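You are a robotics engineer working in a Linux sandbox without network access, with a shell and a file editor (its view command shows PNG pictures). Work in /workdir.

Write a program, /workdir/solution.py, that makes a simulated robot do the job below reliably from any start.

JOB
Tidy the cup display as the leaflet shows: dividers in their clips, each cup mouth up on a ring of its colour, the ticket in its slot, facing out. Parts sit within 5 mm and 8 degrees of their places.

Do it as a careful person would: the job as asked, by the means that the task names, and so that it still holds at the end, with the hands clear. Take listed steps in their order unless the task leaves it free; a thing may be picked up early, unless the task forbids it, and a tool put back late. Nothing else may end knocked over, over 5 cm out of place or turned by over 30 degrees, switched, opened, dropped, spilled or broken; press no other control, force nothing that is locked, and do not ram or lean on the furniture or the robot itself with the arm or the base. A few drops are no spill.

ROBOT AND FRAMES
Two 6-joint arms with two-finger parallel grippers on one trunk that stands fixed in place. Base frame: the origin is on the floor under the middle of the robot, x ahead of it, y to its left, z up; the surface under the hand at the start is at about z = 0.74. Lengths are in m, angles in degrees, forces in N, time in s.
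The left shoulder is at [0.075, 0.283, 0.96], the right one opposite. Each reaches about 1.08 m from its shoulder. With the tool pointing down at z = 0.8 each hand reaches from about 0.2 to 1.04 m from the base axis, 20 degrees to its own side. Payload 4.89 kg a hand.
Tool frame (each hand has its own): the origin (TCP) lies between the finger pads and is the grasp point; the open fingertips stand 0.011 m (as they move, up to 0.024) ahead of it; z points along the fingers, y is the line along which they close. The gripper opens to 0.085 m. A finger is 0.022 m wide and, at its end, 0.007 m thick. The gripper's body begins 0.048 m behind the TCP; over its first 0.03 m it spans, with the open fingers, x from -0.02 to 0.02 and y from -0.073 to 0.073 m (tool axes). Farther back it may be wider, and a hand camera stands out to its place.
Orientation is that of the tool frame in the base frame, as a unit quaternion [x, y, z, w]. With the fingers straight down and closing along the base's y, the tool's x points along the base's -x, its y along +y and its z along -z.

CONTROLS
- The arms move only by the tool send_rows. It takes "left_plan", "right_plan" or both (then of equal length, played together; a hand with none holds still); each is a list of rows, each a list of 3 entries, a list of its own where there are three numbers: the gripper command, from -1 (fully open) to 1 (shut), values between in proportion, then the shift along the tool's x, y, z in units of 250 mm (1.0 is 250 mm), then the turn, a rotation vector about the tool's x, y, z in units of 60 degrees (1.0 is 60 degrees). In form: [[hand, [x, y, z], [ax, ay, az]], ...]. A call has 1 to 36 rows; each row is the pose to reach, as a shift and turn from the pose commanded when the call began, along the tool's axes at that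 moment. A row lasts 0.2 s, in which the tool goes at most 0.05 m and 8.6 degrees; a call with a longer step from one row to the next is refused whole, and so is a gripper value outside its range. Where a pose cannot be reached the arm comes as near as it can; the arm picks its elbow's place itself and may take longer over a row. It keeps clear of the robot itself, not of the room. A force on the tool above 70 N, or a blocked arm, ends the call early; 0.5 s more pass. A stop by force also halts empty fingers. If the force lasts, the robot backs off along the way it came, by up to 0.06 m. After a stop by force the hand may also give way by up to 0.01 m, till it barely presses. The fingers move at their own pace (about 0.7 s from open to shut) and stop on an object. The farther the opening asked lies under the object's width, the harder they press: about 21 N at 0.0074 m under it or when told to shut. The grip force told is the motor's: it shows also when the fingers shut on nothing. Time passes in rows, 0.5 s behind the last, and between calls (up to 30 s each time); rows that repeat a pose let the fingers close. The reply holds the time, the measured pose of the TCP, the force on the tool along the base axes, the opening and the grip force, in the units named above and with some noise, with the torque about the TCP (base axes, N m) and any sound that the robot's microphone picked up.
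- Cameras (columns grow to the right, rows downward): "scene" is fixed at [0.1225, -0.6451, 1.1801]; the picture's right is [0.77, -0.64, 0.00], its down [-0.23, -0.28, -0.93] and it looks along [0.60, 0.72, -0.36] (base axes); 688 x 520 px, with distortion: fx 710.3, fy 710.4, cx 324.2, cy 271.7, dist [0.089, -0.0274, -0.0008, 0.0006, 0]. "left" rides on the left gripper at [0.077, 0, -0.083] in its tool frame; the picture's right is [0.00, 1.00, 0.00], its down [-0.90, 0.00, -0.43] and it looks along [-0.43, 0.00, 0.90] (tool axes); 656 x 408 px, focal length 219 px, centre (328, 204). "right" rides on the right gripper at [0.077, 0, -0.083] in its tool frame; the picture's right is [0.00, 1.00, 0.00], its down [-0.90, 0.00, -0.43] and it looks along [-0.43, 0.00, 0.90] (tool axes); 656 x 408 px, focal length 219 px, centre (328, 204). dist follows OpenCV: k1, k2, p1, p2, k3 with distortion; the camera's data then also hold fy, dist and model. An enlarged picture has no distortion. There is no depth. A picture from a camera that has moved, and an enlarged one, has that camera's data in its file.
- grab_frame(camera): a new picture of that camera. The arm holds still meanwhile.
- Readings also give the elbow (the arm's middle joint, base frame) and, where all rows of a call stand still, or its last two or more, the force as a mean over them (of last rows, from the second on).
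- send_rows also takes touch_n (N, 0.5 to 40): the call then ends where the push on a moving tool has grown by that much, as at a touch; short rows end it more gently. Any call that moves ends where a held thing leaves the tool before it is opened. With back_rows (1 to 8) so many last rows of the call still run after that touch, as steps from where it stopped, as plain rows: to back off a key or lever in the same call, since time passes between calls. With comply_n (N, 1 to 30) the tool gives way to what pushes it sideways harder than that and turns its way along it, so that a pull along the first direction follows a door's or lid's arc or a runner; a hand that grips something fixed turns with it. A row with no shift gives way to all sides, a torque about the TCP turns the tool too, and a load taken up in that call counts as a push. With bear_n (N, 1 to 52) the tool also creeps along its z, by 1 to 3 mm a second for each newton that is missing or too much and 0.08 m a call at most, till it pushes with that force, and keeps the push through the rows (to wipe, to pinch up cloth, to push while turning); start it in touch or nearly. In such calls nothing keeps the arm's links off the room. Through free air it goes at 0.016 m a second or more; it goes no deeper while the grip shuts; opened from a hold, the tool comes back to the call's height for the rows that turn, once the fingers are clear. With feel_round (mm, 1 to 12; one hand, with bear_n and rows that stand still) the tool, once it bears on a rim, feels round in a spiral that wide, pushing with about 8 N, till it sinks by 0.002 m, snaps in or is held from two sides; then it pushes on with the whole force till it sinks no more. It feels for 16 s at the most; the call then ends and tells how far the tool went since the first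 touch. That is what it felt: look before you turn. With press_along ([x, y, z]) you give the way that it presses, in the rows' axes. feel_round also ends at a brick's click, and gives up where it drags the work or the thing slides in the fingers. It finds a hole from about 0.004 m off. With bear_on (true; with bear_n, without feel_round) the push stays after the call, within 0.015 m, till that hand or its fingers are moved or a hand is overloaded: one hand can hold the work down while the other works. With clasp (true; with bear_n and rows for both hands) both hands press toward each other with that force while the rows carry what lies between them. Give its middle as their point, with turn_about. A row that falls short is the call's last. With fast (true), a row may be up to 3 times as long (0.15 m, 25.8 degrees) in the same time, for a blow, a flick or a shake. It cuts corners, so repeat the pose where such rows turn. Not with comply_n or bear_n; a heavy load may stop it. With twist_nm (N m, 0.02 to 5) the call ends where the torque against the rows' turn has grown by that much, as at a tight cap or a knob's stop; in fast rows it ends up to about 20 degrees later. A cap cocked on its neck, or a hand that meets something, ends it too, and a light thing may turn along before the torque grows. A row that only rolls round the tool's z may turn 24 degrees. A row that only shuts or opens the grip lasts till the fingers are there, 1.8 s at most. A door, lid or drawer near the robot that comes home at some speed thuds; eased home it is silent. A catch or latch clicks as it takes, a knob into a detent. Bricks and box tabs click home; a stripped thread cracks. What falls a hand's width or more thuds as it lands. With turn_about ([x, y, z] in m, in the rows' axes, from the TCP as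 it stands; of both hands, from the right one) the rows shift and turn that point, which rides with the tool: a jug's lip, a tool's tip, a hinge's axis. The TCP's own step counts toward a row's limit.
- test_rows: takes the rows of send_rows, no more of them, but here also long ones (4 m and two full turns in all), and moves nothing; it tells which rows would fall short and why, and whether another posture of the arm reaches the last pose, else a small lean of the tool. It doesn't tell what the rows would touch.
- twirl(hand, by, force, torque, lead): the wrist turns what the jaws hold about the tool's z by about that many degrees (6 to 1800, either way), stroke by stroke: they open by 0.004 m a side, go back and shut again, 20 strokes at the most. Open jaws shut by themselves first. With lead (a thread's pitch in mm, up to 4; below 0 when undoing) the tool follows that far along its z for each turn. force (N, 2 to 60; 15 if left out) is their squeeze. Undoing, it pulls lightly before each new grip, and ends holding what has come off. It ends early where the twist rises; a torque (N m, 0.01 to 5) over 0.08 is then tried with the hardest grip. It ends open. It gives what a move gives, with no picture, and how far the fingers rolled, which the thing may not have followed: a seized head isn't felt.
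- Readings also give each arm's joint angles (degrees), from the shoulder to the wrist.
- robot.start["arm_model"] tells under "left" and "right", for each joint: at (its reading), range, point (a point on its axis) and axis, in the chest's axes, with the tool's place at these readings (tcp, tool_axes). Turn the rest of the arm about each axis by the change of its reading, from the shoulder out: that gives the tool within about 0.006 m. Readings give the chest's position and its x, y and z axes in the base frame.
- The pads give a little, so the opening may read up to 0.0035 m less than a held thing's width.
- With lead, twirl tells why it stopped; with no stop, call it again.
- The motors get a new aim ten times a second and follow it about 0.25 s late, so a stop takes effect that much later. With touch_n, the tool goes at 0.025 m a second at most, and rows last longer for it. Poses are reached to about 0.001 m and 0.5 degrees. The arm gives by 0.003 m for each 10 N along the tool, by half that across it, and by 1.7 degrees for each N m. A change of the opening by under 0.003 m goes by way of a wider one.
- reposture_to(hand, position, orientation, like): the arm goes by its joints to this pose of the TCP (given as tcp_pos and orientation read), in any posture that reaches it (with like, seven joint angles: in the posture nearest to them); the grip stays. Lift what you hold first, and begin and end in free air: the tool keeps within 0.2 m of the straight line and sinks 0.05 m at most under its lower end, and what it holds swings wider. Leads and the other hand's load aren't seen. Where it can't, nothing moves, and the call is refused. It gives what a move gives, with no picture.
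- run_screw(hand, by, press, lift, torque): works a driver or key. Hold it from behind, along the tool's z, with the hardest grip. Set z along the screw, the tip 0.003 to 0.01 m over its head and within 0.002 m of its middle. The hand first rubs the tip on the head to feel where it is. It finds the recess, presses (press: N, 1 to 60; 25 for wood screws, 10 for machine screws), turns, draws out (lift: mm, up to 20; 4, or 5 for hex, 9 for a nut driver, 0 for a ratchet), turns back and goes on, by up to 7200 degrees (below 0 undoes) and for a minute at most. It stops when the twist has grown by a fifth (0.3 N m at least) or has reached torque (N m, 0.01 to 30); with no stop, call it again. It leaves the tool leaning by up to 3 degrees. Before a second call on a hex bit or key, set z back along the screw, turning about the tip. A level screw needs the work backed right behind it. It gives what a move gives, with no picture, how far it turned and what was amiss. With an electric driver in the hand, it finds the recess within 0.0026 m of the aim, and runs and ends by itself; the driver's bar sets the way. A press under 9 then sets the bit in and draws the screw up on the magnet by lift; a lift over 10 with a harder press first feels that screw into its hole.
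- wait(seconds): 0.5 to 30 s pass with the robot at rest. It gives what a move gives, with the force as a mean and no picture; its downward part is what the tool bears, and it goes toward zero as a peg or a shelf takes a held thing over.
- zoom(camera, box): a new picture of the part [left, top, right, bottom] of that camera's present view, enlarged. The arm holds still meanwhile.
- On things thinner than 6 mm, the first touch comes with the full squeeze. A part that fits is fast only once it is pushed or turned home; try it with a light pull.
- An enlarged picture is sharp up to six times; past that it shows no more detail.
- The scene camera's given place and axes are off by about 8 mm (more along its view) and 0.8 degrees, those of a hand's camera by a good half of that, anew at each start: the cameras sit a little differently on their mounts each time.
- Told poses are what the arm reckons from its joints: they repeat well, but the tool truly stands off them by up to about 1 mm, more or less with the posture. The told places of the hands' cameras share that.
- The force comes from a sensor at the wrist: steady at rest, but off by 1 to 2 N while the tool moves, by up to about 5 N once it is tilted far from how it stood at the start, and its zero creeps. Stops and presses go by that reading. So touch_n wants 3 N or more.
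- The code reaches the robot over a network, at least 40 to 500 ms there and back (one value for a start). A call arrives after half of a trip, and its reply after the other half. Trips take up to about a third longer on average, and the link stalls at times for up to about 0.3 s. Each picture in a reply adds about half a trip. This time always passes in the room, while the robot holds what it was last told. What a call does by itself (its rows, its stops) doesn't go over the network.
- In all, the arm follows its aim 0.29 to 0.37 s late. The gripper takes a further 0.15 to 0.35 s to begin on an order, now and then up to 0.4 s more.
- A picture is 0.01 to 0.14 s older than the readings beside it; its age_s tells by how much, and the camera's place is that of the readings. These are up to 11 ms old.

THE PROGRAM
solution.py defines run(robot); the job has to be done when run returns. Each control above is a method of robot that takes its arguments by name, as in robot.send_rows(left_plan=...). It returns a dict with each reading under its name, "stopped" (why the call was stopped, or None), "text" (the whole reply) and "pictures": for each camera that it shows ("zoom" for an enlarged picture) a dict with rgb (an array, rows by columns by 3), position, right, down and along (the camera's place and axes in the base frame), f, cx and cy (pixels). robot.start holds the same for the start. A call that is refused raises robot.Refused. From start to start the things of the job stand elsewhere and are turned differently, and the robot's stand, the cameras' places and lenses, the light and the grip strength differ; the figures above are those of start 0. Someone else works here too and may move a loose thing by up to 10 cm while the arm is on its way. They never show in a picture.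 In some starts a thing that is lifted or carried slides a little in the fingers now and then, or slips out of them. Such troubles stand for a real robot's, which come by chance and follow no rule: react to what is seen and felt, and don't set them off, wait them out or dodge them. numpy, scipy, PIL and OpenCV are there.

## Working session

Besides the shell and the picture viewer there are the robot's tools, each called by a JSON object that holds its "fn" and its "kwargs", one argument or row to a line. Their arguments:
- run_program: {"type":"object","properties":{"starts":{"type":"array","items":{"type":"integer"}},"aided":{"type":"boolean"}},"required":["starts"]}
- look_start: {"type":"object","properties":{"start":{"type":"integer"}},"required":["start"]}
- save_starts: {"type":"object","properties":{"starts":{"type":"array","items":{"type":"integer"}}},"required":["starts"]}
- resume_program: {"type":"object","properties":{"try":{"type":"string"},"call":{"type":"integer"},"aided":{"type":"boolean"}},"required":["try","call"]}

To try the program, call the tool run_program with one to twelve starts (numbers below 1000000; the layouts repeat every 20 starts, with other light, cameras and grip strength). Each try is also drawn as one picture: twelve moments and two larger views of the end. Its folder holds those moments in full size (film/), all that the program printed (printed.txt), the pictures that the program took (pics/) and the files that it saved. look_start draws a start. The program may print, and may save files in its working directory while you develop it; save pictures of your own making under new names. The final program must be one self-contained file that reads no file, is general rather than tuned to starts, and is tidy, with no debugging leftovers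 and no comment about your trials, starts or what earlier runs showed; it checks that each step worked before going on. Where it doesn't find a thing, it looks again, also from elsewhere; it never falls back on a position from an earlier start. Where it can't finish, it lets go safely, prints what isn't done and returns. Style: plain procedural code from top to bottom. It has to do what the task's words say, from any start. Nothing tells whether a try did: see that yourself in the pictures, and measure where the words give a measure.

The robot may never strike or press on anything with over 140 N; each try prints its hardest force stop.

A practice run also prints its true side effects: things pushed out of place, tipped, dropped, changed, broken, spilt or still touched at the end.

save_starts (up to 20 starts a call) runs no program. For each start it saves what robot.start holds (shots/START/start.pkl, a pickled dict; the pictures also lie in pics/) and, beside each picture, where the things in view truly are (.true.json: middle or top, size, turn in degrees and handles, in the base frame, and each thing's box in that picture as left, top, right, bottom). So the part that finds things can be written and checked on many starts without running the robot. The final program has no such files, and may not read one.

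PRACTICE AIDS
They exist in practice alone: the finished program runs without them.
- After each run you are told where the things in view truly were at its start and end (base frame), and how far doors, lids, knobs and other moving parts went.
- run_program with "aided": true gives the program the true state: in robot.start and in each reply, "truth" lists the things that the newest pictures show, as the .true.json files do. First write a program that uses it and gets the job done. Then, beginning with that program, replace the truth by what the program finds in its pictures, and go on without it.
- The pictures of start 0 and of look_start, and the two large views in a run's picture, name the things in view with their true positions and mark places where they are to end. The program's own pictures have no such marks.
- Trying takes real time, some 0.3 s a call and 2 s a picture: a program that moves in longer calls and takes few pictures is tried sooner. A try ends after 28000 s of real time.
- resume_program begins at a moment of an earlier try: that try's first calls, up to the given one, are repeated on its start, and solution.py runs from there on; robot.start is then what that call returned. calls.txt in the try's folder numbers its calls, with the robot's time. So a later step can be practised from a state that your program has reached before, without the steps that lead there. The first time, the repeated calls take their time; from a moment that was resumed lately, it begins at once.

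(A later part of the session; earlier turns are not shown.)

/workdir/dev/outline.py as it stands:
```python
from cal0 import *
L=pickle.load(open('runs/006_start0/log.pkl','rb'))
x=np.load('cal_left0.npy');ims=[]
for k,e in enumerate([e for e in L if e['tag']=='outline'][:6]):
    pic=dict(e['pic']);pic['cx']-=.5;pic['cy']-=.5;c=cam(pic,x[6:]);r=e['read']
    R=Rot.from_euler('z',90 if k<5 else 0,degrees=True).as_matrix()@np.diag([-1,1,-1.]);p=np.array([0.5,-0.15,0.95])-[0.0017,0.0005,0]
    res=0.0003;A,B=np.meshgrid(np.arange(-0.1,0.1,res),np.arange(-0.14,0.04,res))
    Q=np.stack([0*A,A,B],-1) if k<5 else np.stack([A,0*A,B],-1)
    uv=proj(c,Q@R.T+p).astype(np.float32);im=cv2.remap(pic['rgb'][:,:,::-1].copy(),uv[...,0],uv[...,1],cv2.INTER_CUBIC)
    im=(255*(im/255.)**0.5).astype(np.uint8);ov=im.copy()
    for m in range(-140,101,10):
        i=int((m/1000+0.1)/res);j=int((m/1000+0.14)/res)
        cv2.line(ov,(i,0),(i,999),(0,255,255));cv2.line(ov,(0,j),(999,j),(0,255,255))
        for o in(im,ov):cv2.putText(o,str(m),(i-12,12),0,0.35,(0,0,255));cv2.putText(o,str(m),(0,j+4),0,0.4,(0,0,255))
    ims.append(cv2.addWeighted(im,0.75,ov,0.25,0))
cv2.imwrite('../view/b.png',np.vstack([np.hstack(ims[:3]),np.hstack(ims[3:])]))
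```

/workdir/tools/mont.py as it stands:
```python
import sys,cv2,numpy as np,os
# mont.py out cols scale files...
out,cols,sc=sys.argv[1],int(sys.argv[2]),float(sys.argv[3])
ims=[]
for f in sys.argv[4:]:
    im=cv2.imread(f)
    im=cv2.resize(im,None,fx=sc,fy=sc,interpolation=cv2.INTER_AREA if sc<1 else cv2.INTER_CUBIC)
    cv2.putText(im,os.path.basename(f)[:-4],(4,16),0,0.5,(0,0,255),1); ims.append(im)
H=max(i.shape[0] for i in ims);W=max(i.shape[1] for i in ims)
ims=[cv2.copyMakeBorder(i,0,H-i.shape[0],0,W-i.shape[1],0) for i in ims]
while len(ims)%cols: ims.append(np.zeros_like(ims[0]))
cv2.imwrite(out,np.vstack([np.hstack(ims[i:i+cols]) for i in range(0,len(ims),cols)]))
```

View /workdir/view/a.png

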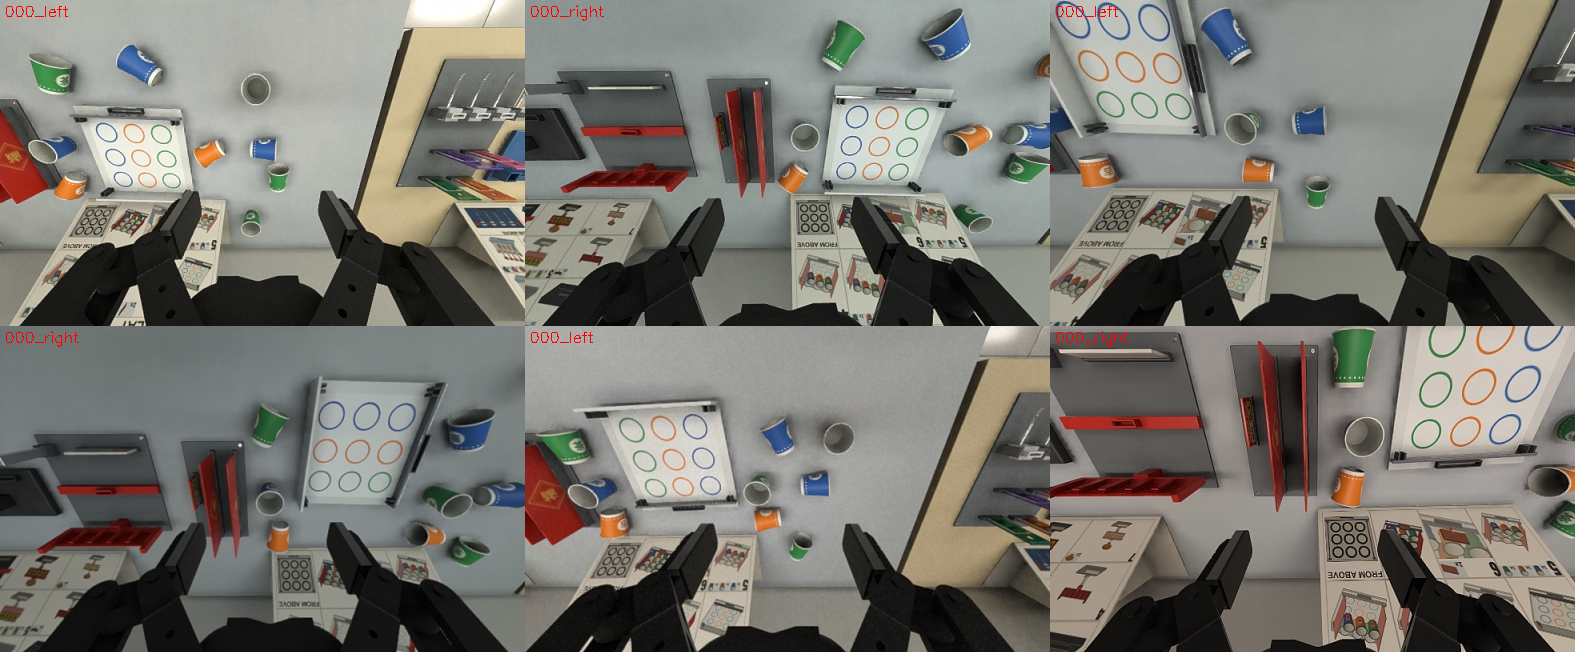

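```bash
cd /workdir; cd runs/005_start0/pics; python3 ../../../tools/mont.py ../../../view/a.png 3 0.8 005_right.png 007_right.png 015_right.png 036_right.png 046_right.png 049_right.png 053_right.png 080_right.png 086_right.png 108_left.png 111_left.png 120_left.png; cd ../../003_start0/pics; python3 ../../../tools/mont.py ../../../view/b.png 2 1.0 002_zoom.png 003_zoom.png 004_zoom.png 005_zoom.png; cat /workdir/dev/cal0.py
```

```text
import pickle,numpy as np,cv2
from scipy.optimize import least_squares
from scipy.spatial.transform import Rotation as Rot
L=pickle.load(open('runs/004_start0/log.pkl','rb'))
def cam(pic,d=np.zeros(7)):
    R=np.array([pic['right'],pic['down'],pic['along']]).T
    R=Rot.from_matrix(R).as_matrix()
    return dict(p=pic['position']+R@d[:3],R=R@Rot.from_rotvec(d[3:6]).as_matrix(),f=pic['f']*(1+d[6]),c=np.array([pic['cx'],pic['cy']]))
def proj(c,P):
    q=(P-c['p'])@c['R'];return q[...,:2]/q[...,2:]*c['f']+c['c']
def back(c,uv,z):
    d=np.concatenate([(uv-c['c'])/c['f'],np.ones(uv.shape[:-1]+(1,))],-1)@c['R'].T
    return c['p']+d*((z-c['p'][2])/d[...,2:])
def rings(sh):
    x,y,a,z,px,py=sh;g=np.array([[i*px,j*py] for i in(-1,0,1) for j in (-1,0,1)])
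    R=np.array([[np.cos(a),-np.sin(a)],[np.sin(a),np.cos(a)]])
    return np.c_[g@R.T+[x,y],np.full(9,z)]
def observe(e,d,sh):
    c=cam(e['pic'],d);im=e['pic']['rgb'].astype(float)
    ch=im.max(2)-im.min(2);sat=ch/(im.max(2)+1)
    v,u=np.nonzero(sat>0.2);uv=np.c_[u,v].astype(float);P=back(c,uv,sh[3]);w=sat[v,u]
    out=[]
    for k,r in enumerate(rings(sh)):
        cc=r[:2].copy()
        for tol in(0.008,0.005,0.004):
            dd=np.linalg.norm(P[:,:2]-cc,axis=1);m=abs(dd-0.024)<tol
            if m.sum()<30:break
            q=P[m,:2]-cc;A=np.c_[2*q,np.ones(m.sum())]*w[m,None];s=np.linalg.lstsq(A,(q**2).sum(1)*w[m],rcond=None)[0]
            cc=cc+s[:2];rad=np.sqrt(s[2]+s[0]**2+s[1]**2)
        else:
            cov=len(set((np.arctan2(q[:,1],q[:,0])*12/np.pi//1).astype(int)))
            if cov>=24 and np.std(dd[m])<0.0016: out.append((k,proj(c,np.r_[cc,sh[3]]),rad))
    return out
if __name__=='__main__':
    E=[e for e in L if e['tag']=='cal']
    x=np.r_[0.686,0.023,np.radians(-2),0.752,0.066,0.066,np.zeros(14)]
    for it in range(4):
        dd=lambda x,e:x[6:13] if e['cam']=='left' else x[13:20]
        O=[observe(e,dd(x,e),x[:6]) for e in E]
        def res(x):
            P=rings(x[:6]);return np.concatenate([(proj(cam(e['pic'],dd(x,e)),P[[k for k,_,_ in o]])-np.array([u for _,u,_ in o])).ravel() for e,o in zip(E,O) if o])
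        r=least_squares(res,x,loss='soft_l1',f_scale=0.5,x_scale=0.01);x=r.x
        print([len(o) for o in O],np.std(r.fun),np.mean([a[2] for o in O for a in o]))
    np.set_printoptions(precision=4,suppress=True);print(x[:6],np.degrees(x[2]),x[6:13],x[13:],sep='\n')
    P=rings(x[:6])
    for e,o in zip(E,O):
        if o: print(e['cam'],(back(cam(e['pic'],dd(x,e)),np.array([u for _,u,_ in o]),x[3])-P[[k for k,_,_ in o]]).mean(0)*1000,(back(cam(e['pic'],dd(x,e)),np.array([u for _,u,_ in o]),x[3])-P[[k for k,_,_ in o]]).std(0)*1000)
    np.save('dev/cal0.npy',x)
```

View /workdir/view/a.png

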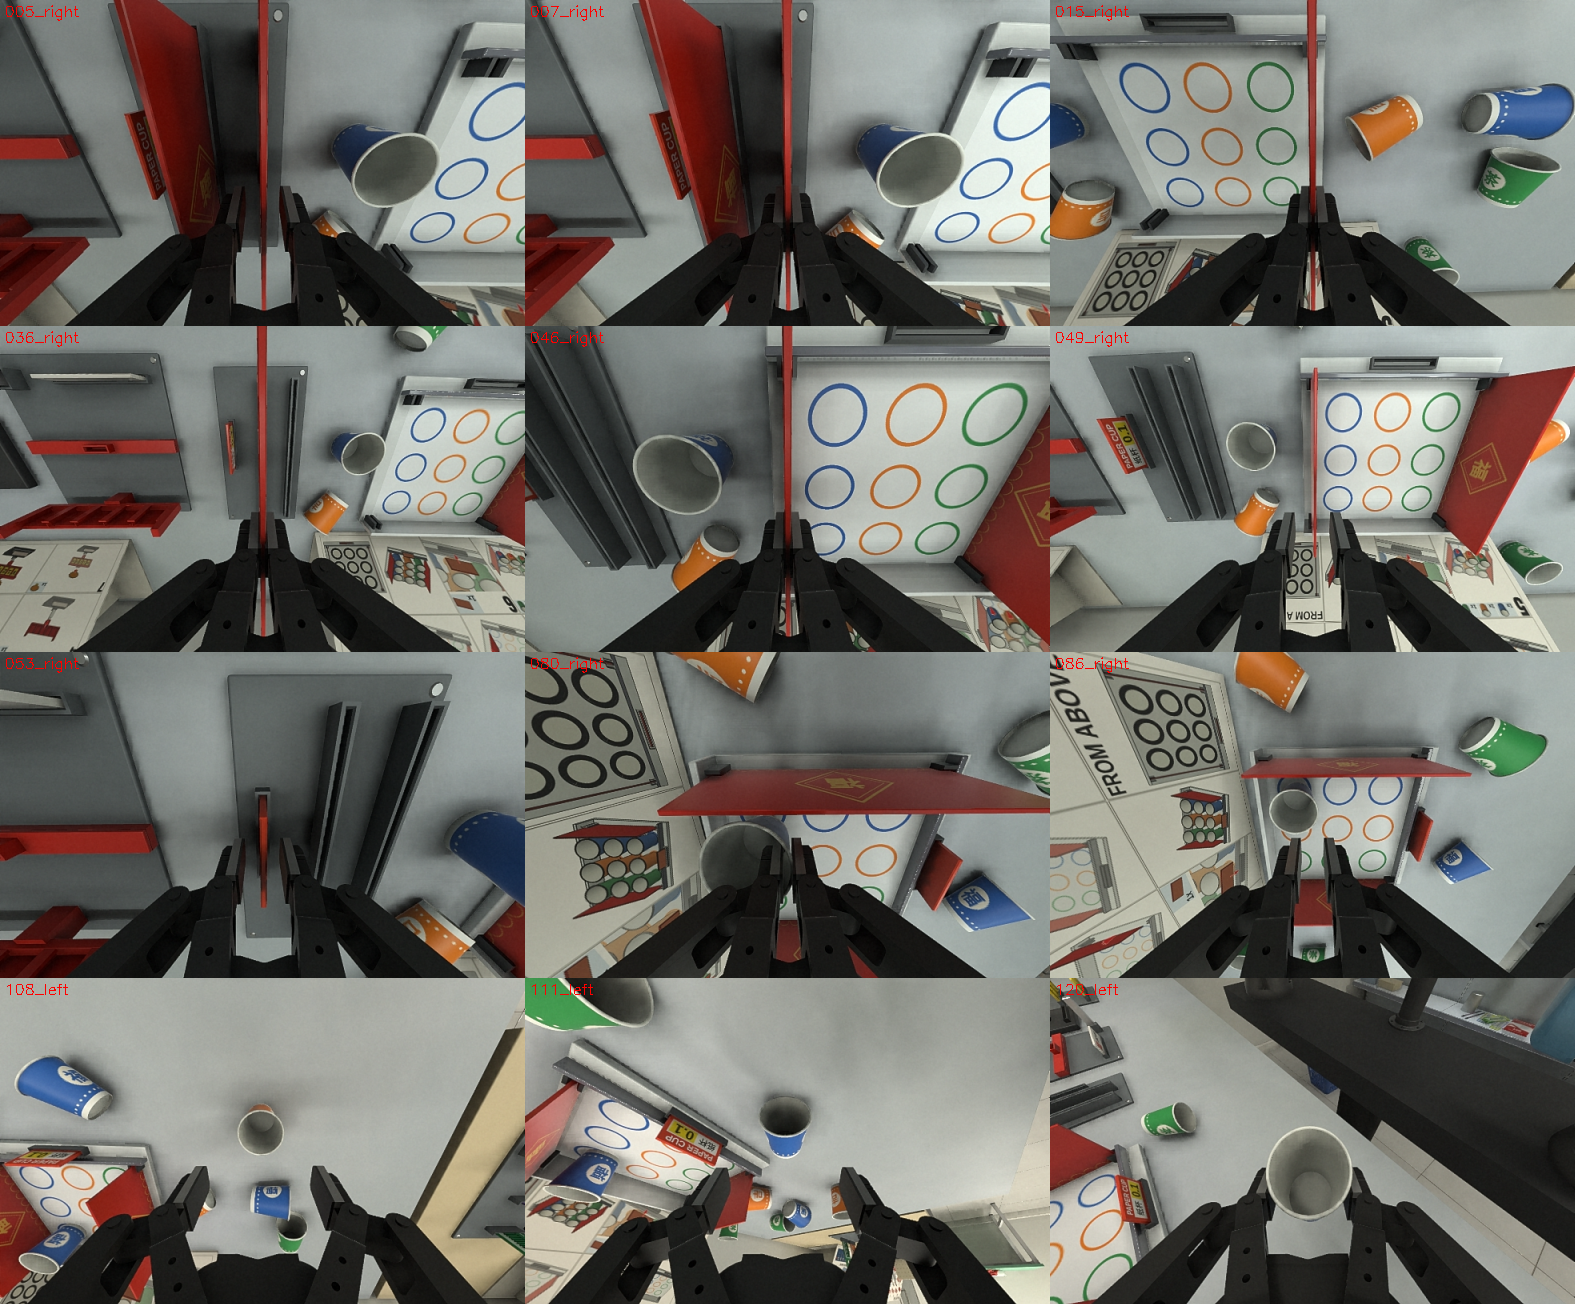

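View /workdir/view/b.png

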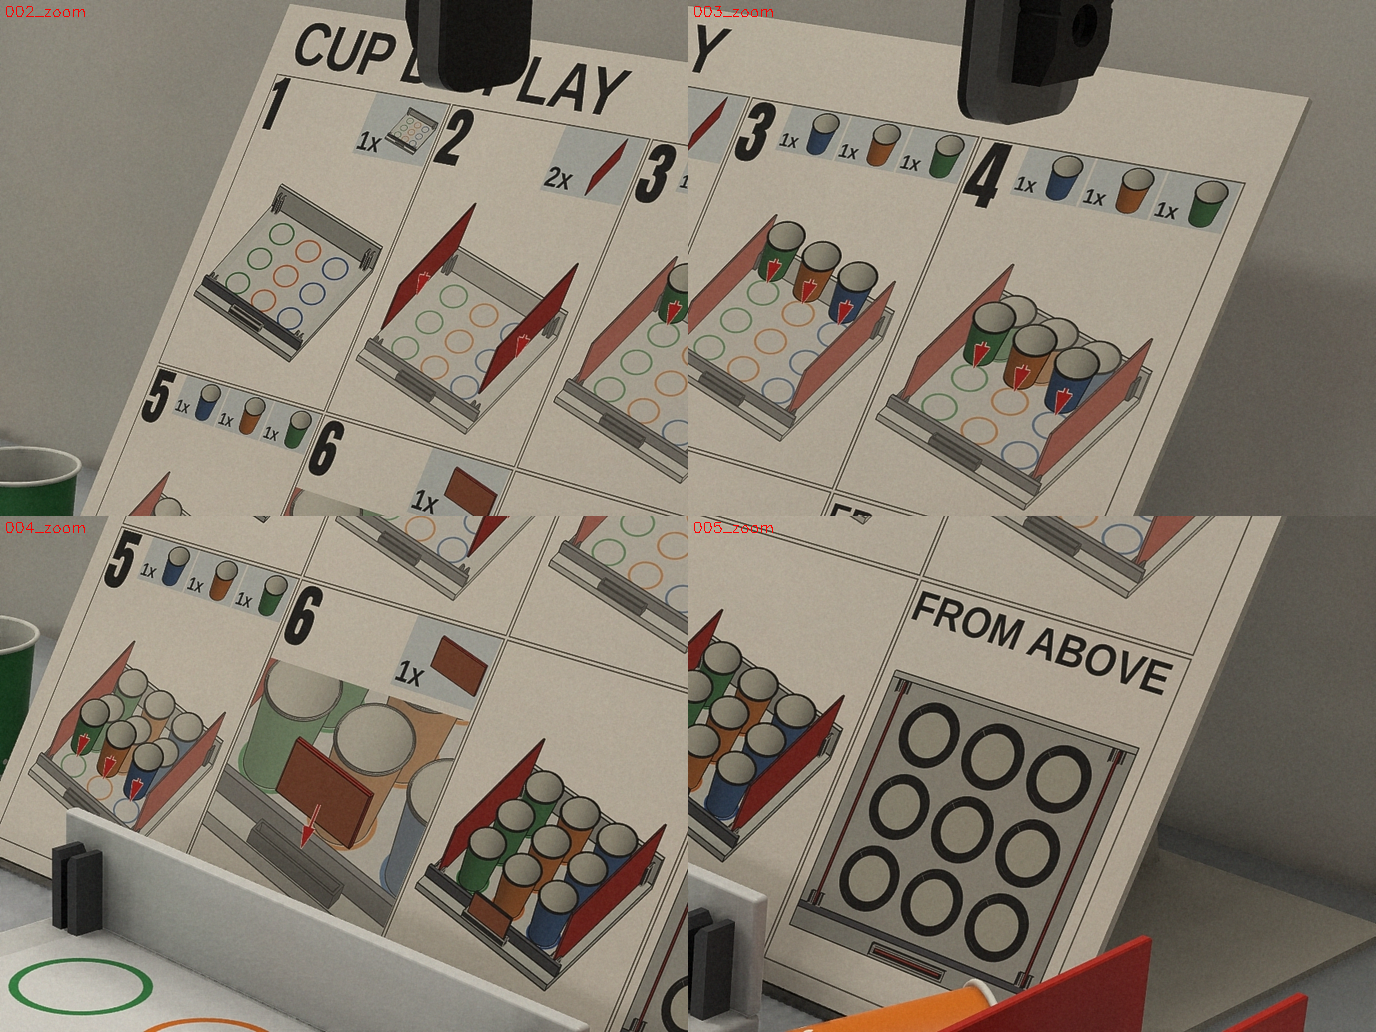

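```bash
cd /workdir; python3 - <<'E'
import pickle,numpy as np
for s in (0,5,13):
    d=pickle.load(open(f'shots/{s}/start.pkl','rb'))
    print(s,d['chest position'],d['chest axes'])
    if s==0: print([k for k in d]); print({k:(v if k!='rgb' else v.shape) for k,v in d['pictures']['left'].items()})
    for h in('left',):
        m=d['arm_model'][h]
        if s<6: print(m)
E
cd dev; python3 outline.py
```

```text
0 [-0.0001, -0.0003, 0.96] [[1.0, 0.0, 0.0], [0.0, 1.0, 0.0], [0.0, 0.0, 1.0]]
['stopped', 'text', 'time', 'left_tcp_pos', 'left_orientation', 'left_wrist_force', 'left_wrist_torque', 'left_gripper_width', 'left_gripper_force', 'left_joint angles', 'left_elbow', 'right_tcp_pos', 'right_orientation', 'right_wrist_force', 'right_wrist_torque', 'right_gripper_width', 'right_gripper_force', 'right_joint angles', 'right_elbow', 'chest position', 'chest axes', 'pictures', 'arm_model']
{'position': array([0.5008, 0.3403, 1.1687]), 'right': array([ 1.1e-03,  1.0e+00, -4.0e-04]), 'down': array([ 9.023e-01, -9.000e-04,  4.310e-01]), 'along': array([ 4.310e-01, -8.000e-04, -9.023e-01]), 'f': 218.7, 'cx': 328.0, 'cy': 204.0, 'age_s': 0.051, 'rgb': (408, 656, 3)}
{'at': [-6.05, 2.64, 0.0, 95.67, 98.29, 90.01, -6.08], 'range': [[-170.0, 170.0], [-95.0, 112.0], [0.0, 0.0], [2.0, 164.0], [-66.0, 273.0], [-170.0, 170.0], [-175.0, 175.0]], 'point': [[0.06, 0.42, 0.0], [0.0746, 0.2828, 0.0], [0.0746, 0.2828, 0.0], [0.0802, 0.4151, 0.4245], [0.4659, 0.456, 0.3679], [0.4793, 0.3297, 0.3679], [0.5787, 0.3403, 0.2679]], 'axis': [[0.0, 0.0, -1.0], [-0.1054, 0.9944, 0.0], [0.0, 0.0, 0.0], [-0.1054, 0.9944, 0.0], [0.1054, -0.9944, 0.0], [0.9944, 0.1054, -0.0003], [0.0003, -0.0001, 1.0]], 'slides': [False, False, False, False, False, False, False], 'tcp': [0.5787, 0.3403, 0.1259], 'tool_axes':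 [[-1.0, 0.0005, 0.0003], [0.0005, 1.0, 0.0001], [-0.0003, 0.0001, -1.0]]}
5 [0.0001, -0.0, 0.9599] [[1.0, 0.0, 0.0], [0.0, 1.0, 0.0], [0.0, 0.0, 1.0]]
{'at': [-4.02, 2.71, 0.0, 108.2, 110.93, 90.0, -4.01], 'range': [[-170.0, 170.0], [-95.0, 112.0], [0.0, 0.0], [2.0, 164.0], [-66.0, 273.0], [-170.0, 170.0], [-175.0, 175.0]], 'point': [[0.06, 0.42, 0.0], [0.0697, 0.2823, 0.0], [0.0697, 0.2823, 0.0], [0.0805, 0.4144, 0.4245], [0.4458, 0.4401, 0.2846], [0.4547, 0.3134, 0.2846], [0.5545, 0.3204, 0.1847]], 'axis': [[0.0, 0.0, -1.0], [-0.0701, 0.9975, 0.0], [0.0, 0.0, 0.0], [-0.0701, 0.9975, 0.0], [0.0701, -0.9975, 0.0], [0.9975, 0.0701, 0.0004], [-0.0004, 0.0, 1.0]], 'slides': [False, False, False, False, False, False, False], 'tcp': [0.5546, 0.3204, 0.0426], 'tool_axes': [[-1.0, -0.0001, -0.0004], [-0.0001, 1.0, 0.0], [0.0004, 0.0, -1.0]]}
13 [-0.0, 0.0001, 0.9599] [[1.0, 0.0004, 0.0], [-0.0004, 1.0, 0.0], [0.0, 0.0, 1.0]]
```

View /workdir/view/b.png

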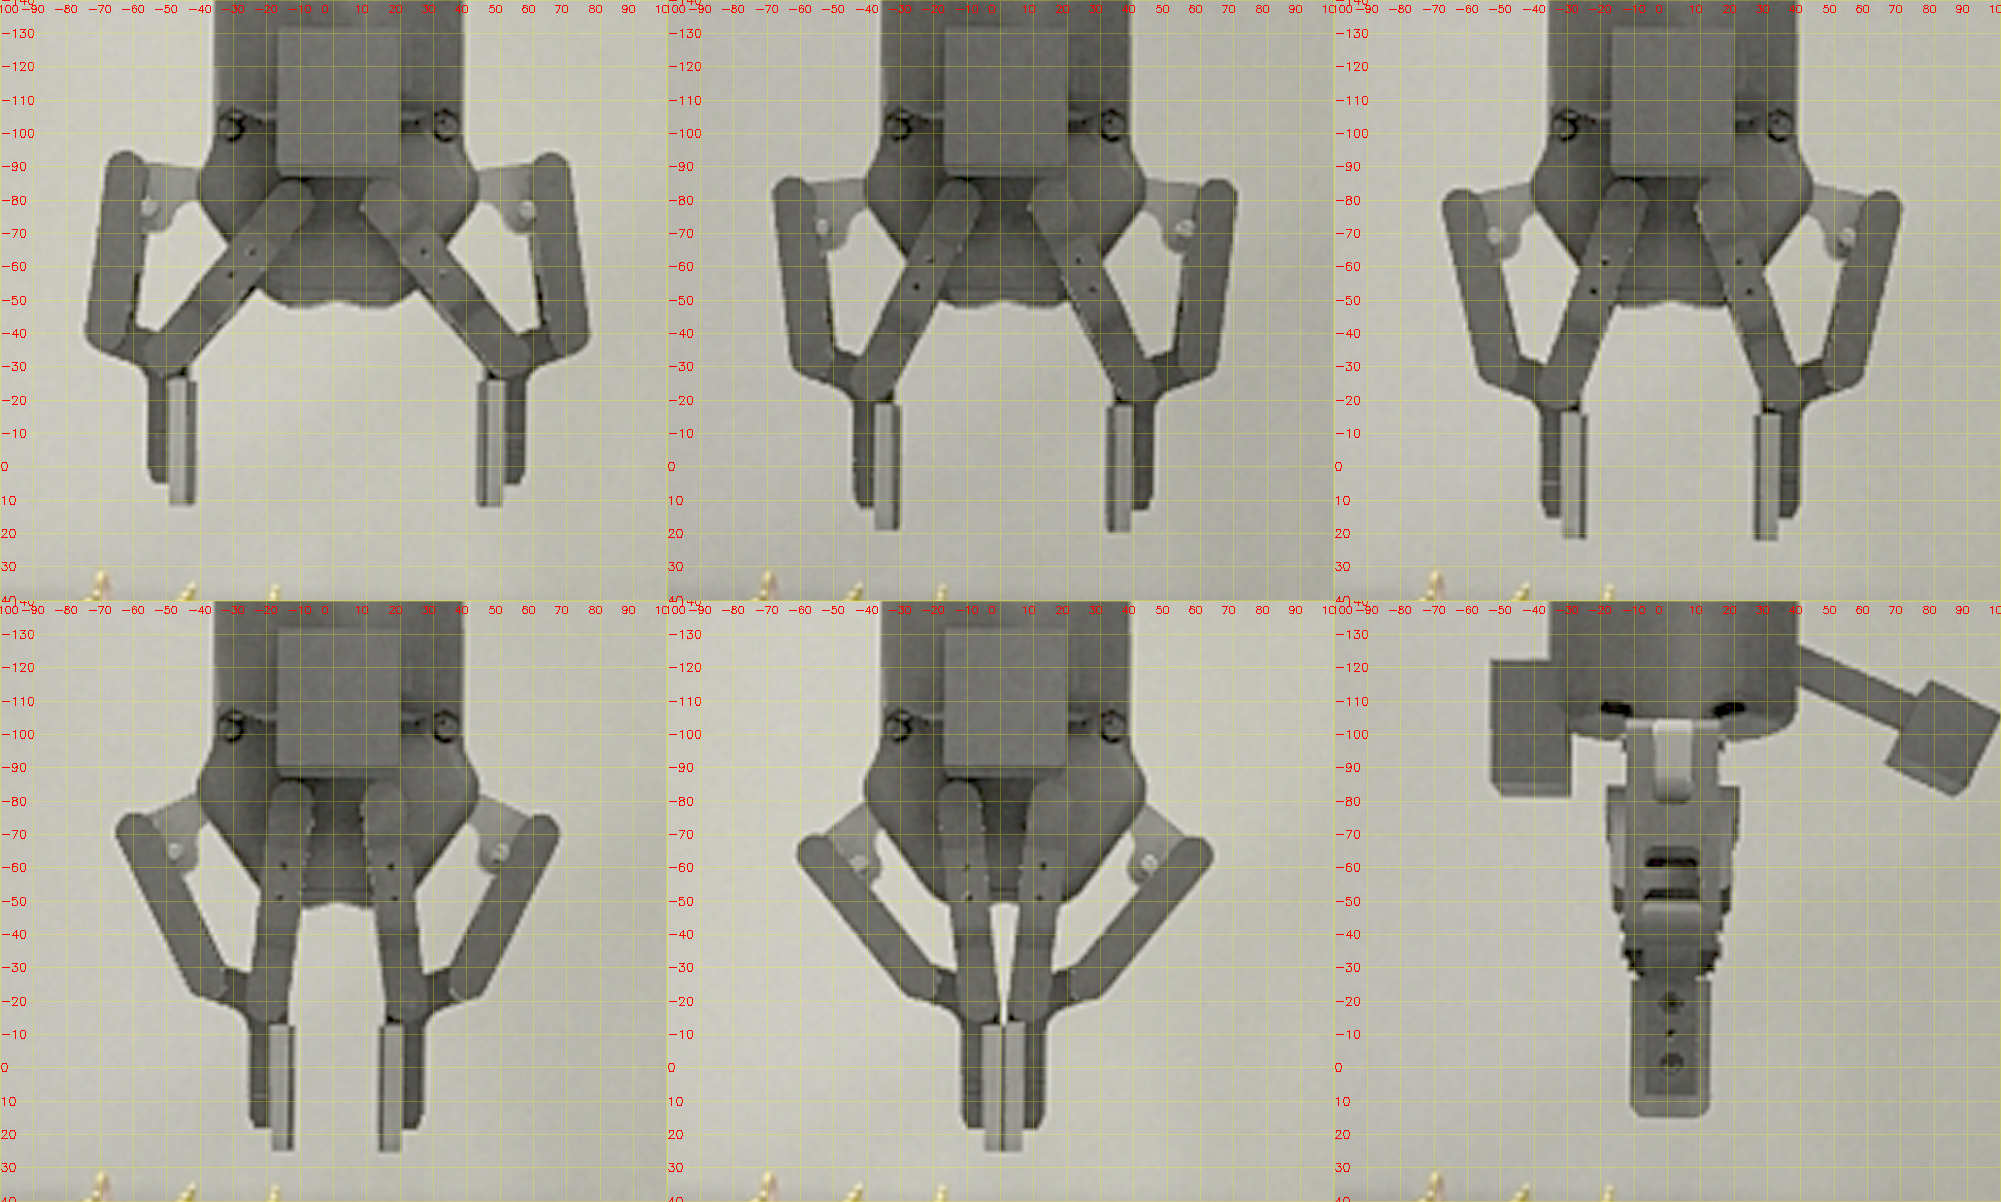

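```bash
mkdir -p /workdir/src && cd /workdir/src && cat > p1_core.py <<'E'
"""Tidies the cup display: dividers into their clips, cups onto their rings, ticket into its slot.

Everything is found with the hands' cameras. Poses are 4 x 4 matrices, lengths are in m and
angles in degrees.
"""
from itertools import combinations, product
from types import SimpleNamespace

import cv2
import numpy as np
from scipy import ndimage
from scipy.optimize import least_squares, minimize
from scipy.spatial.transform import Rotation

# The robot.
SIDE = {"left": 1, "right": -1}
OTHER = {"left": "right", "right": "left"}
ARM_BASE = np.array([0.06, 0.42, 0.96])
UPPER_ARM, FOREARM, WRIST_ASIDE, WRIST_AHEAD, HAND_LENGTH = 0.425, 0.392, 0.134, 0.1, 0.242
JOINT_RANGE = np.array([[-100, 100], [-70, 100], [14, 155], [-40, 220], [22, 158], [-168, 168]])
OPEN = 0.085
CAMERA = np.array([[0, -0.9026, -0.4305, 0.077], [1, 0, 0, 0], [0, -0.4305, 0.9026, -0.083], [0, 0, 0, 1]])

# The shelf, from its middle ring: x toward its back wall, y to the left, z up from its floor.
FLOOR = 0.012
RINGS = np.array([[x, y, 0] for x in (0.067, 0, -0.067) for y in (0.067, -0.067, 0)])
RING_RADII = (0.0216, 0.0250)
CLIP_Y = 0.1105
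SLOT_X = -0.1225
HOLDER = np.array([0.006, 0.038, 0.010])
SHELF_PARTS = [([-0.131, -0.125, -FLOOR], [0.1115, 0.125, 0]),
               ([-0.112, -0.125, 0], [-0.107, 0.125, 0.018]),
               ([0.1065, -0.125, 0], [0.1115, 0.125, 0.040]),
               ([-0.129, -0.038, 0], [-0.116, 0.038, 0.010])]

# The parts, from their middles. A cup's z points to its mouth, a plate's y across its faces.
CUP_HALF, CUP_FOOT, CUP_RIM, CUP_SLOPE = 0.0315, 0.0208, 0.0285, 5.7
CUP_PRINT = (-0.025, 0.029)
CUP_LYING = (83, 0.025)
PLATE_HALF = {"divider": np.array([0.105, 0.0015, 0.045]), "ticket": np.array([0.035, 0.002, 0.021])}
RACK_FLOOR = 0.006
LEAFLET_WIDTH, LEAFLET_LENGTH = 0.42, 0.29
HUES = {"red": (0, 15), "orange": (27, 12), "green": (130, 40), "blue": (220, 28)}
CUP_COLOURS = ("green", "orange", "blue")

UP = np.array([0, 0, 1.0])
TOOL_DOWN = np.diag([-1.0, 1, -1, 1])

S = SimpleNamespace()


class Trouble(Exception):
    """A step did not go as planned."""


# ---------------------------------------------------------------- poses

def shift(offset):
    offset = np.asarray(offset, float)
    pose = np.tile(np.eye(4), offset.shape[:-1] + (1, 1))
    pose[..., :3, 3] = offset
    return pose


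def turn(vector):
    vector = np.asarray(vector, float)
    pose = np.tile(np.eye(4), vector.shape[:-1] + (1, 1))
    matrices = Rotation.from_rotvec(vector.reshape(-1, 3), degrees=True).as_matrix()
    pose[..., :3, :3] = matrices.reshape(vector.shape + (3,))
    return pose


def about(axis, angle):
    return turn(np.multiply.outer(angle, np.eye(3)["xyz".index(axis)]))


def raised(pose, height):
    return shift(np.multiply.outer(height, UP)) @ pose


def inverse(pose):
    return np.linalg.inv(pose)


def rotation_of(pose):
    return Rotation.from_matrix(pose[..., :3, :3]).as_rotvec(degrees=True)


def carried(pose, points):
    return points @ np.swapaxes(pose[..., :3, :3], -1, -2) + pose[..., None, :3, 3]


def length(vectors):
    return np.sqrt((np.asarray(vectors) ** 2).sum(-1))


def unit(vectors):
    return vectors / (length(vectors)[..., None] + 1e-12)


def heading(vectors):
    return np.degrees(np.arctan2(vectors[..., 1], vectors[..., 0]))


def toward(angle):
    angle = np.radians(angle)
    return np.stack([np.cos(angle), np.sin(angle), np.zeros_like(angle)], -1)


def tilt(pose):
    return np.degrees(np.arccos(np.clip(pose[..., 2, 2], -1, 1)))


def wrapped(angle):
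    return (angle + 180) % 360 - 180


def grid(*axes):
    return np.stack(np.meshgrid(*axes, indexing="ij"), -1).astype(float)


def tool_pose(values):
    """A tool pose from x, y, z, its lean about the base's x and y, and its spin."""
    values = np.asarray(values, float)
    return shift(values[..., :3]) @ turn(values[..., 3:] * [1, 1, 0]) @ about("z", values[..., 5]) @ TOOL_DOWN


def tool_values(pose):
    upright = pose @ TOOL_DOWN
    lean = unit(np.cross(UP, upright[:3, 2])) * tilt(upright)
    return np.r_[pose[:3, 3], lean[:2], heading((turn(-lean) @ upright)[:3, 0])]


# ---------------------------------------------------------------- the arms and the room they need

def posture(hand, poses):
    """The six joint angles and the corners of the arm, from the wrist to the shoulder."""
    side = SIDE[hand]
    base = ARM_BASE * [1, side, 1]
    tool_x, tool_z = poses[..., :3, 0], poses[..., :3, 2]
    wrist = poses[..., :3, 3] - HAND_LENGTH * tool_z
    out = np.maximum(length((wrist - base)[..., :2]), WRIST_ASIDE + 0.01)
    swing = heading(wrist - base) + side * np.degrees(np.arcsin(WRIST_ASIDE / out))
    ahead, aside = toward(swing), toward(swing + 90)
    axis = unit(np.cross(tool_z, aside))
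    knuckle = wrist - WRIST_AHEAD * axis
    far, high = ((knuckle - base) * ahead).sum(-1), knuckle[..., 2] - base[2]
    bend = np.arccos(np.clip((far ** 2 + high ** 2 - UPPER_ARM ** 2 - FOREARM ** 2) / (2 * UPPER_ARM * FOREARM), -1, 1))
    lift = np.arctan2(far, high) - np.arctan2(FOREARM * np.sin(bend), UPPER_ARM + FOREARM * np.cos(bend))
    pitch = np.arctan2(-axis[..., 2], (axis * ahead).sum(-1))
    yaw = np.arccos(np.clip((tool_z * aside).sum(-1), -1, 1))
    roll = np.arctan2((np.cross(axis, tool_x) * tool_z).sum(-1), -(tool_x * axis).sum(-1))
    angles = np.degrees(np.stack([-np.radians(swing), lift, bend, lift + bend - pitch, yaw, roll], -1))
    elbow = base + UPPER_ARM * (np.sin(lift)[..., None] * ahead + np.cos(lift)[..., None] * UP)
    inward = -side * WRIST_ASIDE * aside
    corners = [wrist, knuckle, knuckle - inward, elbow, elbow + inward, base + inward]
    return angles, np.stack(corners, -2)


def reaches(hand, poses, spare=0):
    angles = posture(hand, poses)[0]
    return ((angles > JOINT_RANGE[:, 0] + spare) & (angles < JOINT_RANGE[:, 1] - spare)).all(-1)


def finger_tip(width):
    return np.sqrt(0.0575 ** 2 - (width / 2 - 0.006) ** 2) - 0.0332


def gripper_balls(width):
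    """Balls (x, y, z, radius) in the tool frame that fill the gripper."""
    half, tip = width / 2, finger_tip(width)
    knob = np.array([half + 0.026, tip - 0.051])
    elbow = np.array([np.interp(width, [0, 0.05, OPEN], [0.057, 0.064, 0.065]), -0.063 - 0.28 * width])
    pivot = np.array([half + 0.005, tip - 0.046])
    finger = [[x, half + 0.0035, tip - z, 0.0037] for x in (-0.0078, 0, 0.0078) for z in np.linspace(0.0035, 0.034, 5)]
    finger += [[x, half + 0.0085, tip - z, 0.0044] for x in (-0.0035, 0.0035) for z in np.linspace(0.011, 0.039, 4)]
    for x in (-1, 1):
        finger += [[x * 0.0075, *point, 0.0068] for point in np.linspace(knob, elbow, 4)]
        finger += [[x * 0.006, *(knob + pivot) / 2, 0.007]]
        finger += [[x * 0.0125, *point, 0.0075] for point in np.linspace(pivot, [0.012, -0.078], 4)]
    finger += [[0, 0.012, -0.068, 0.021], [0, 0.03, -0.085, 0.02]]
    body = [[0, 0, -z, 0.043] for z in np.linspace(0.125, 0.2, 4)]
    body += [[-0.04, 0, -0.095, 0.021], [-0.04, 0, -0.115, 0.021], [0.081, 0, -0.099, 0.021], [0.055, 0, -0.114, 0.016]]
    return np.vstack([finger, np.array(finger) * [1, -1, 1, 1], body])


def placed(poses, balls):
    centres = carried(poses, balls[:, :3])
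    return np.concatenate([centres, np.broadcast_to(balls[:, 3:], centres.shape[:-1] + (1,))], -1)


def arm_balls(hand, poses):
    corners = posture(hand, poses)[1]
    balls = []
    for link, shares, radius in ((0, (-0.1, 0.45), 0.06), (1, (-0.1, 0.45), 0.06), (2, np.linspace(0, 1, 8), 0.06),
                                 (4, np.linspace(0, 1, 6), 0.075)):
        start, end = corners[..., link, None, :], corners[..., link + 1, None, :]
        centres = start + np.array(shares)[:, None] * (end - start)
        balls.append(np.concatenate([centres, np.full(centres.shape[:-1] + (1,), radius)], -1))
    return np.concatenate(balls, -2)


def robot_balls(hand, poses, width):
    return np.concatenate([placed(poses, gripper_balls(width)), arm_balls(hand, poses)], -2)


def cup_radius(height):
    return CUP_FOOT + (height + CUP_HALF) * np.tan(np.radians(CUP_SLOPE))


def thing_balls(thing):
    """Balls in the thing's own frame that fill it."""
    if thing.kind == "cup":
        return np.array([[*(toward(angle) * (cup_radius(z) - 0.003) + z * UP), 0.004]
                         for z in (-0.0275, 0, 0.0275) for angle in range(0, 360, 30)])
    x, y, z = PLATE_HALF[thing.kind]
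    spots = grid(np.linspace(y - x, x - y, int(x * 200)), [0], [y - z, 0, z - y]).reshape(-1, 3)
    return np.c_[spots, np.full(len(spots), y)]


def solid_box(pose, low, high):
    low, high = np.array(low), np.array(high)
    return SimpleNamespace(pose=pose @ shift((low + high) / 2), half=(high - low) / 2, cup=False)


def solid_of(thing):
    cup = thing.kind == "cup"
    half = np.array([CUP_RIM, CUP_RIM, CUP_HALF]) if cup else PLATE_HALF[thing.kind]
    return SimpleNamespace(pose=thing.pose, half=half, cup=cup)


def distance_to(solid, points):
    local = (points - solid.pose[:3, 3]) @ solid.pose[:3, :3]
    if solid.cup:
        wall = cup_radius(np.clip(local[..., 2], -CUP_HALF, CUP_HALF)) + 0.001
        beyond = np.stack([length(local[..., :2]) - wall, abs(local[..., 2]) - CUP_HALF], -1)
    else:
        beyond = abs(local) - solid.half
    return length(np.maximum(beyond, 0)) + np.minimum(beyond.max(-1), 0)


def clearance(balls, solids, enough=0.05):
    """The least gap between each set of balls and the solids, counted up to enough."""
    flat = balls.reshape(-1, 4)
    gaps = np.full(len(flat), enough)
    bottom = flat[:, 2] - flat[:, 3]
    for solid in solids:
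        extent = abs(solid.pose[:3, :3]) @ solid.half + enough
        near = np.flatnonzero(bottom < solid.pose[2, 3] + extent[2])
        for axis in (0, 1):
            near = near[abs(flat[near, axis] - solid.pose[axis, 3]) < extent[axis] + flat[near, 3]]
        gaps[near] = np.minimum(gaps[near], distance_to(solid, flat[near, :3]) - flat[near, 3])
    return gaps.reshape(balls.shape[:-1]).min(-1)


def gap_between_arms(hand, poses):
    hull = np.array([[0, 0, -0.02, 0.06], [0, 0, -0.08, 0.075], [0.07, 0, -0.1, 0.035], [0, 0, -0.17, 0.05]])
    other = OTHER[hand]
    own = np.concatenate([placed(poses, hull), arm_balls(hand, poses)], -2)[..., None, :]
    theirs = np.concatenate([placed(tool(other), hull), arm_balls(other, tool(other))], -2)
    return (length(own[..., :3] - theirs[:, :3]) - own[..., 3] - theirs[:, 3]).min((-1, -2))


# ---------------------------------------------------------------- readings and moves

def tool(hand):
    pose = shift(S.reading[hand + "_tcp_pos"])
    pose[:3, :3] = Rotation.from_quat(S.reading[hand + "_orientation"]).as_matrix()
    return pose


def opening(hand):
    return S.reading[hand + "_gripper_width"]


def squeeze(hand):
    return S.reading[hand + "_gripper_force"]


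def wrist_force(hand):
    return np.array(S.reading[hand + "_wrist_force"])


def send(hand, poses, **options):
    """One call through the poses. Returns why it was stopped, or None."""
    steps = inverse(tool(hand)) @ np.array(poses)
    command = float(np.clip(1 - 2 * S.width[hand] / OPEN, -1, 1))
    rows = [[command, (step[:3, 3] / 0.25).tolist(), (rotation_of(step) / 60).tolist()] for step in steps]
    S.reading = S.robot.send_rows(**{hand + "_plan": rows}, **options)
    return S.reading["stopped"]


def follow(hand, path, step=0.04, **options):
    """Takes the tool in straight legs through the poses. Returns why it was stopped, or None."""
    rows = [tool(hand)]
    for goal in path:
        start = rows[-1]
        leg = inverse(start) @ goal
        count = int(max(length(leg[:3, 3]) / step, length(rotation_of(leg)) / 7.5)) + 1
        shares = np.arange(1, count + 1)[:, None] / count
        rows.extend(start @ shift(shares * leg[:3, 3]) @ turn(shares * rotation_of(leg)))
    rows = np.array(rows[1:])
    while len(rows):
        within = length(rotation_of(inverse(tool(hand)) @ rows[:34])) < 150
        count = int(np.cumprod(within).sum())
        stopped = send(hand, rows[:count], **options)
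        if stopped:
            return stopped
        miss = inverse(tool(hand)) @ rows[count - 1]
        if length(miss[:3, 3]) > 0.009 or length(rotation_of(miss)) > 2:
            return "the arm fell short"
        rows = rows[count:]
    return None


def move(hand, *path, **options):
    stopped = follow(hand, path, **options)
    if stopped:
        raise Trouble(f"a move of the {hand} hand ended early ({stopped})")


def set_fingers(hand, width):
    S.width[hand] = width
    send(hand, [tool(hand)] * 2)
E
cd /workdir; python3 - <<'E'
import sys,pickle,re
sys.path.insert(0,'src')
from p1_core import *
np.set_printoptions(precision=3,suppress=True,linewidth=150)
worst=0
for run in('004','005','006'):
    L=pickle.load(open(f'runs/{run}_start0/log.pkl','rb'))
    print(list(L[3]['read'].keys()))
for s in range(20):
    S.reading=pickle.load(open(f'shots/{s}/start.pkl','rb'))
    for h in SIDE:
        a,c=posture(h,tool(h));q=np.delete(S.reading[h+'_joint angles'],2)
        if s<3:print(h,a,q,c[3],S.reading[h+'_elbow'])
        worst=max(worst,abs(a-q).max())
print(worst)
T=tool_pose([0.5,0.1,0.9,10,-20,130]);print(tool_values(T),len(gripper_balls(0.06)))
E
head -c 1500 runs/005_start0/calls.txt
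```

```text
['stopped', 'text', 'taken', 'truth']
['stopped', 'text', 'taken', 'truth']
['stopped', 'text', '1.86 times; it has an f, cx and cy of its own', 'truth']
left [-6.07   2.627 95.668 98.295 90.    -6.07 ] [-6.1  2.6 95.7 98.3 90.  -6.1] [0.079 0.422 1.385] [0.0801, 0.415, 1.3851]
right [ -8.846  13.615  86.562 100.176  90.     -8.846] [  8.8  13.6  86.5 100.2  90.    8.8] [ 0.159 -0.405  1.373] [0.1581, -0.3981, 1.3729]
left [ 15.602   8.807  99.732 108.68   90.08   15.602] [ 15.6   8.9  99.6 108.6  89.9  15.6] [0.123 0.402 1.38 ] [0.1208, 0.396, 1.38]
right [  5.641  -4.098 107.96  103.861  90.      5.87 ] [ -5.6  -4.1 108.  103.8  90.   -5.8] [ 0.03  -0.417  1.384] [0.0299, -0.4099, 1.3841]
left [ 8.976 16.978 81.616 98.594 90.     8.976] [ 9.  17.  81.6 98.6 90.   9. ] [0.183 0.401 1.366] [0.181, 0.3939, 1.366]
right [-12.359   5.322 102.96  108.282  90.    -12.359] [ 12.4   5.3 102.9 108.3  90.   12.4] [ 0.099 -0.412  1.383] [0.0971, -0.405, 1.3832]
41.59599520747359
[  0.5   0.1   0.9  10.  -20.  130. ] 94
1 1.7 s send_rows
2 3.5 s send_rows
3 5.1 s send_rows
4 5.5 s grab_frame
5 7.6 s send_rows
6 7.9 s grab_frame
7 9.9 s send_rows
8 11.3 s send_rows
9 11.6 s grab_frame
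10 12.1 s grab_frame
11 15.2 s send_rows
12 17.0 s send_rows
13 17.3 s grab_frame
14 17.8 s grab_frame
15 21.0 s send_rows
16 21.3 s grab_frame
17 23.3 s send_rows
18 23.6 s grab_frame
19 26.4 s send_rows
20 28.1 s send_rows
21 28.4 s grab_frame
22 31.6 s send_rows
23 33.2 s send_rows
24 33.5 s grab_frame
25 35.7 s send_rows
26 36.0 s grab_frame
27 38.0 s send_rows
28 39.4 s send_rows
29 39.7 s grab_frame
30 40.2 s grab_frame
31 42.3 s send_rows
32 44.1 s send_rows
33 44.5 s grab_frame
34 44.9 s grab_frame
35 48.2 s send_rows
36 48.5 s grab_frame
37 50.1 s send_rows
38 50.4 s grab_frame
39 53.0 s send_rows
40 54.6 s send_rows
41 54.9 s grab_frame
42 57.4 s send_rows
43 59.1 s send_rows
44 59.5 s grab_frame
45 61.9 s send_rows
46 63.5 s send_rows
47 63.8 s grab_frame
48 67.2 s send_rows
49 69.0 s send_rows
50 69.3 s grab_frame
51 69.8 s zoom
52 72.1 s send_rows
53 72.4 s grab_frame
54 74.4 s send_rows
55 76.2 s send_rows
56 76.5 s grab_frame
57 78.7 s send_rows
58 79.0 s grab_frame
59 80.9 s send_rows
60 83.1 s send_rows
61 83.5 s grab_frame
62 85.2 s send_rows
63 85.6 s grab_frame
64 86.0 s grab_frame
65 88.0 s send_rows
66 89.6 s send_rows
67 90.0 s grab_frame
68 92.5 s send_rows
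69 92.8 s grab_frame
70 95.0 s send_rows
71 96.6 s send_rows
72 96.9 s grab_frame
73 100.5 s send_rows
74 102.5 s send_rows
75 104.3 
```

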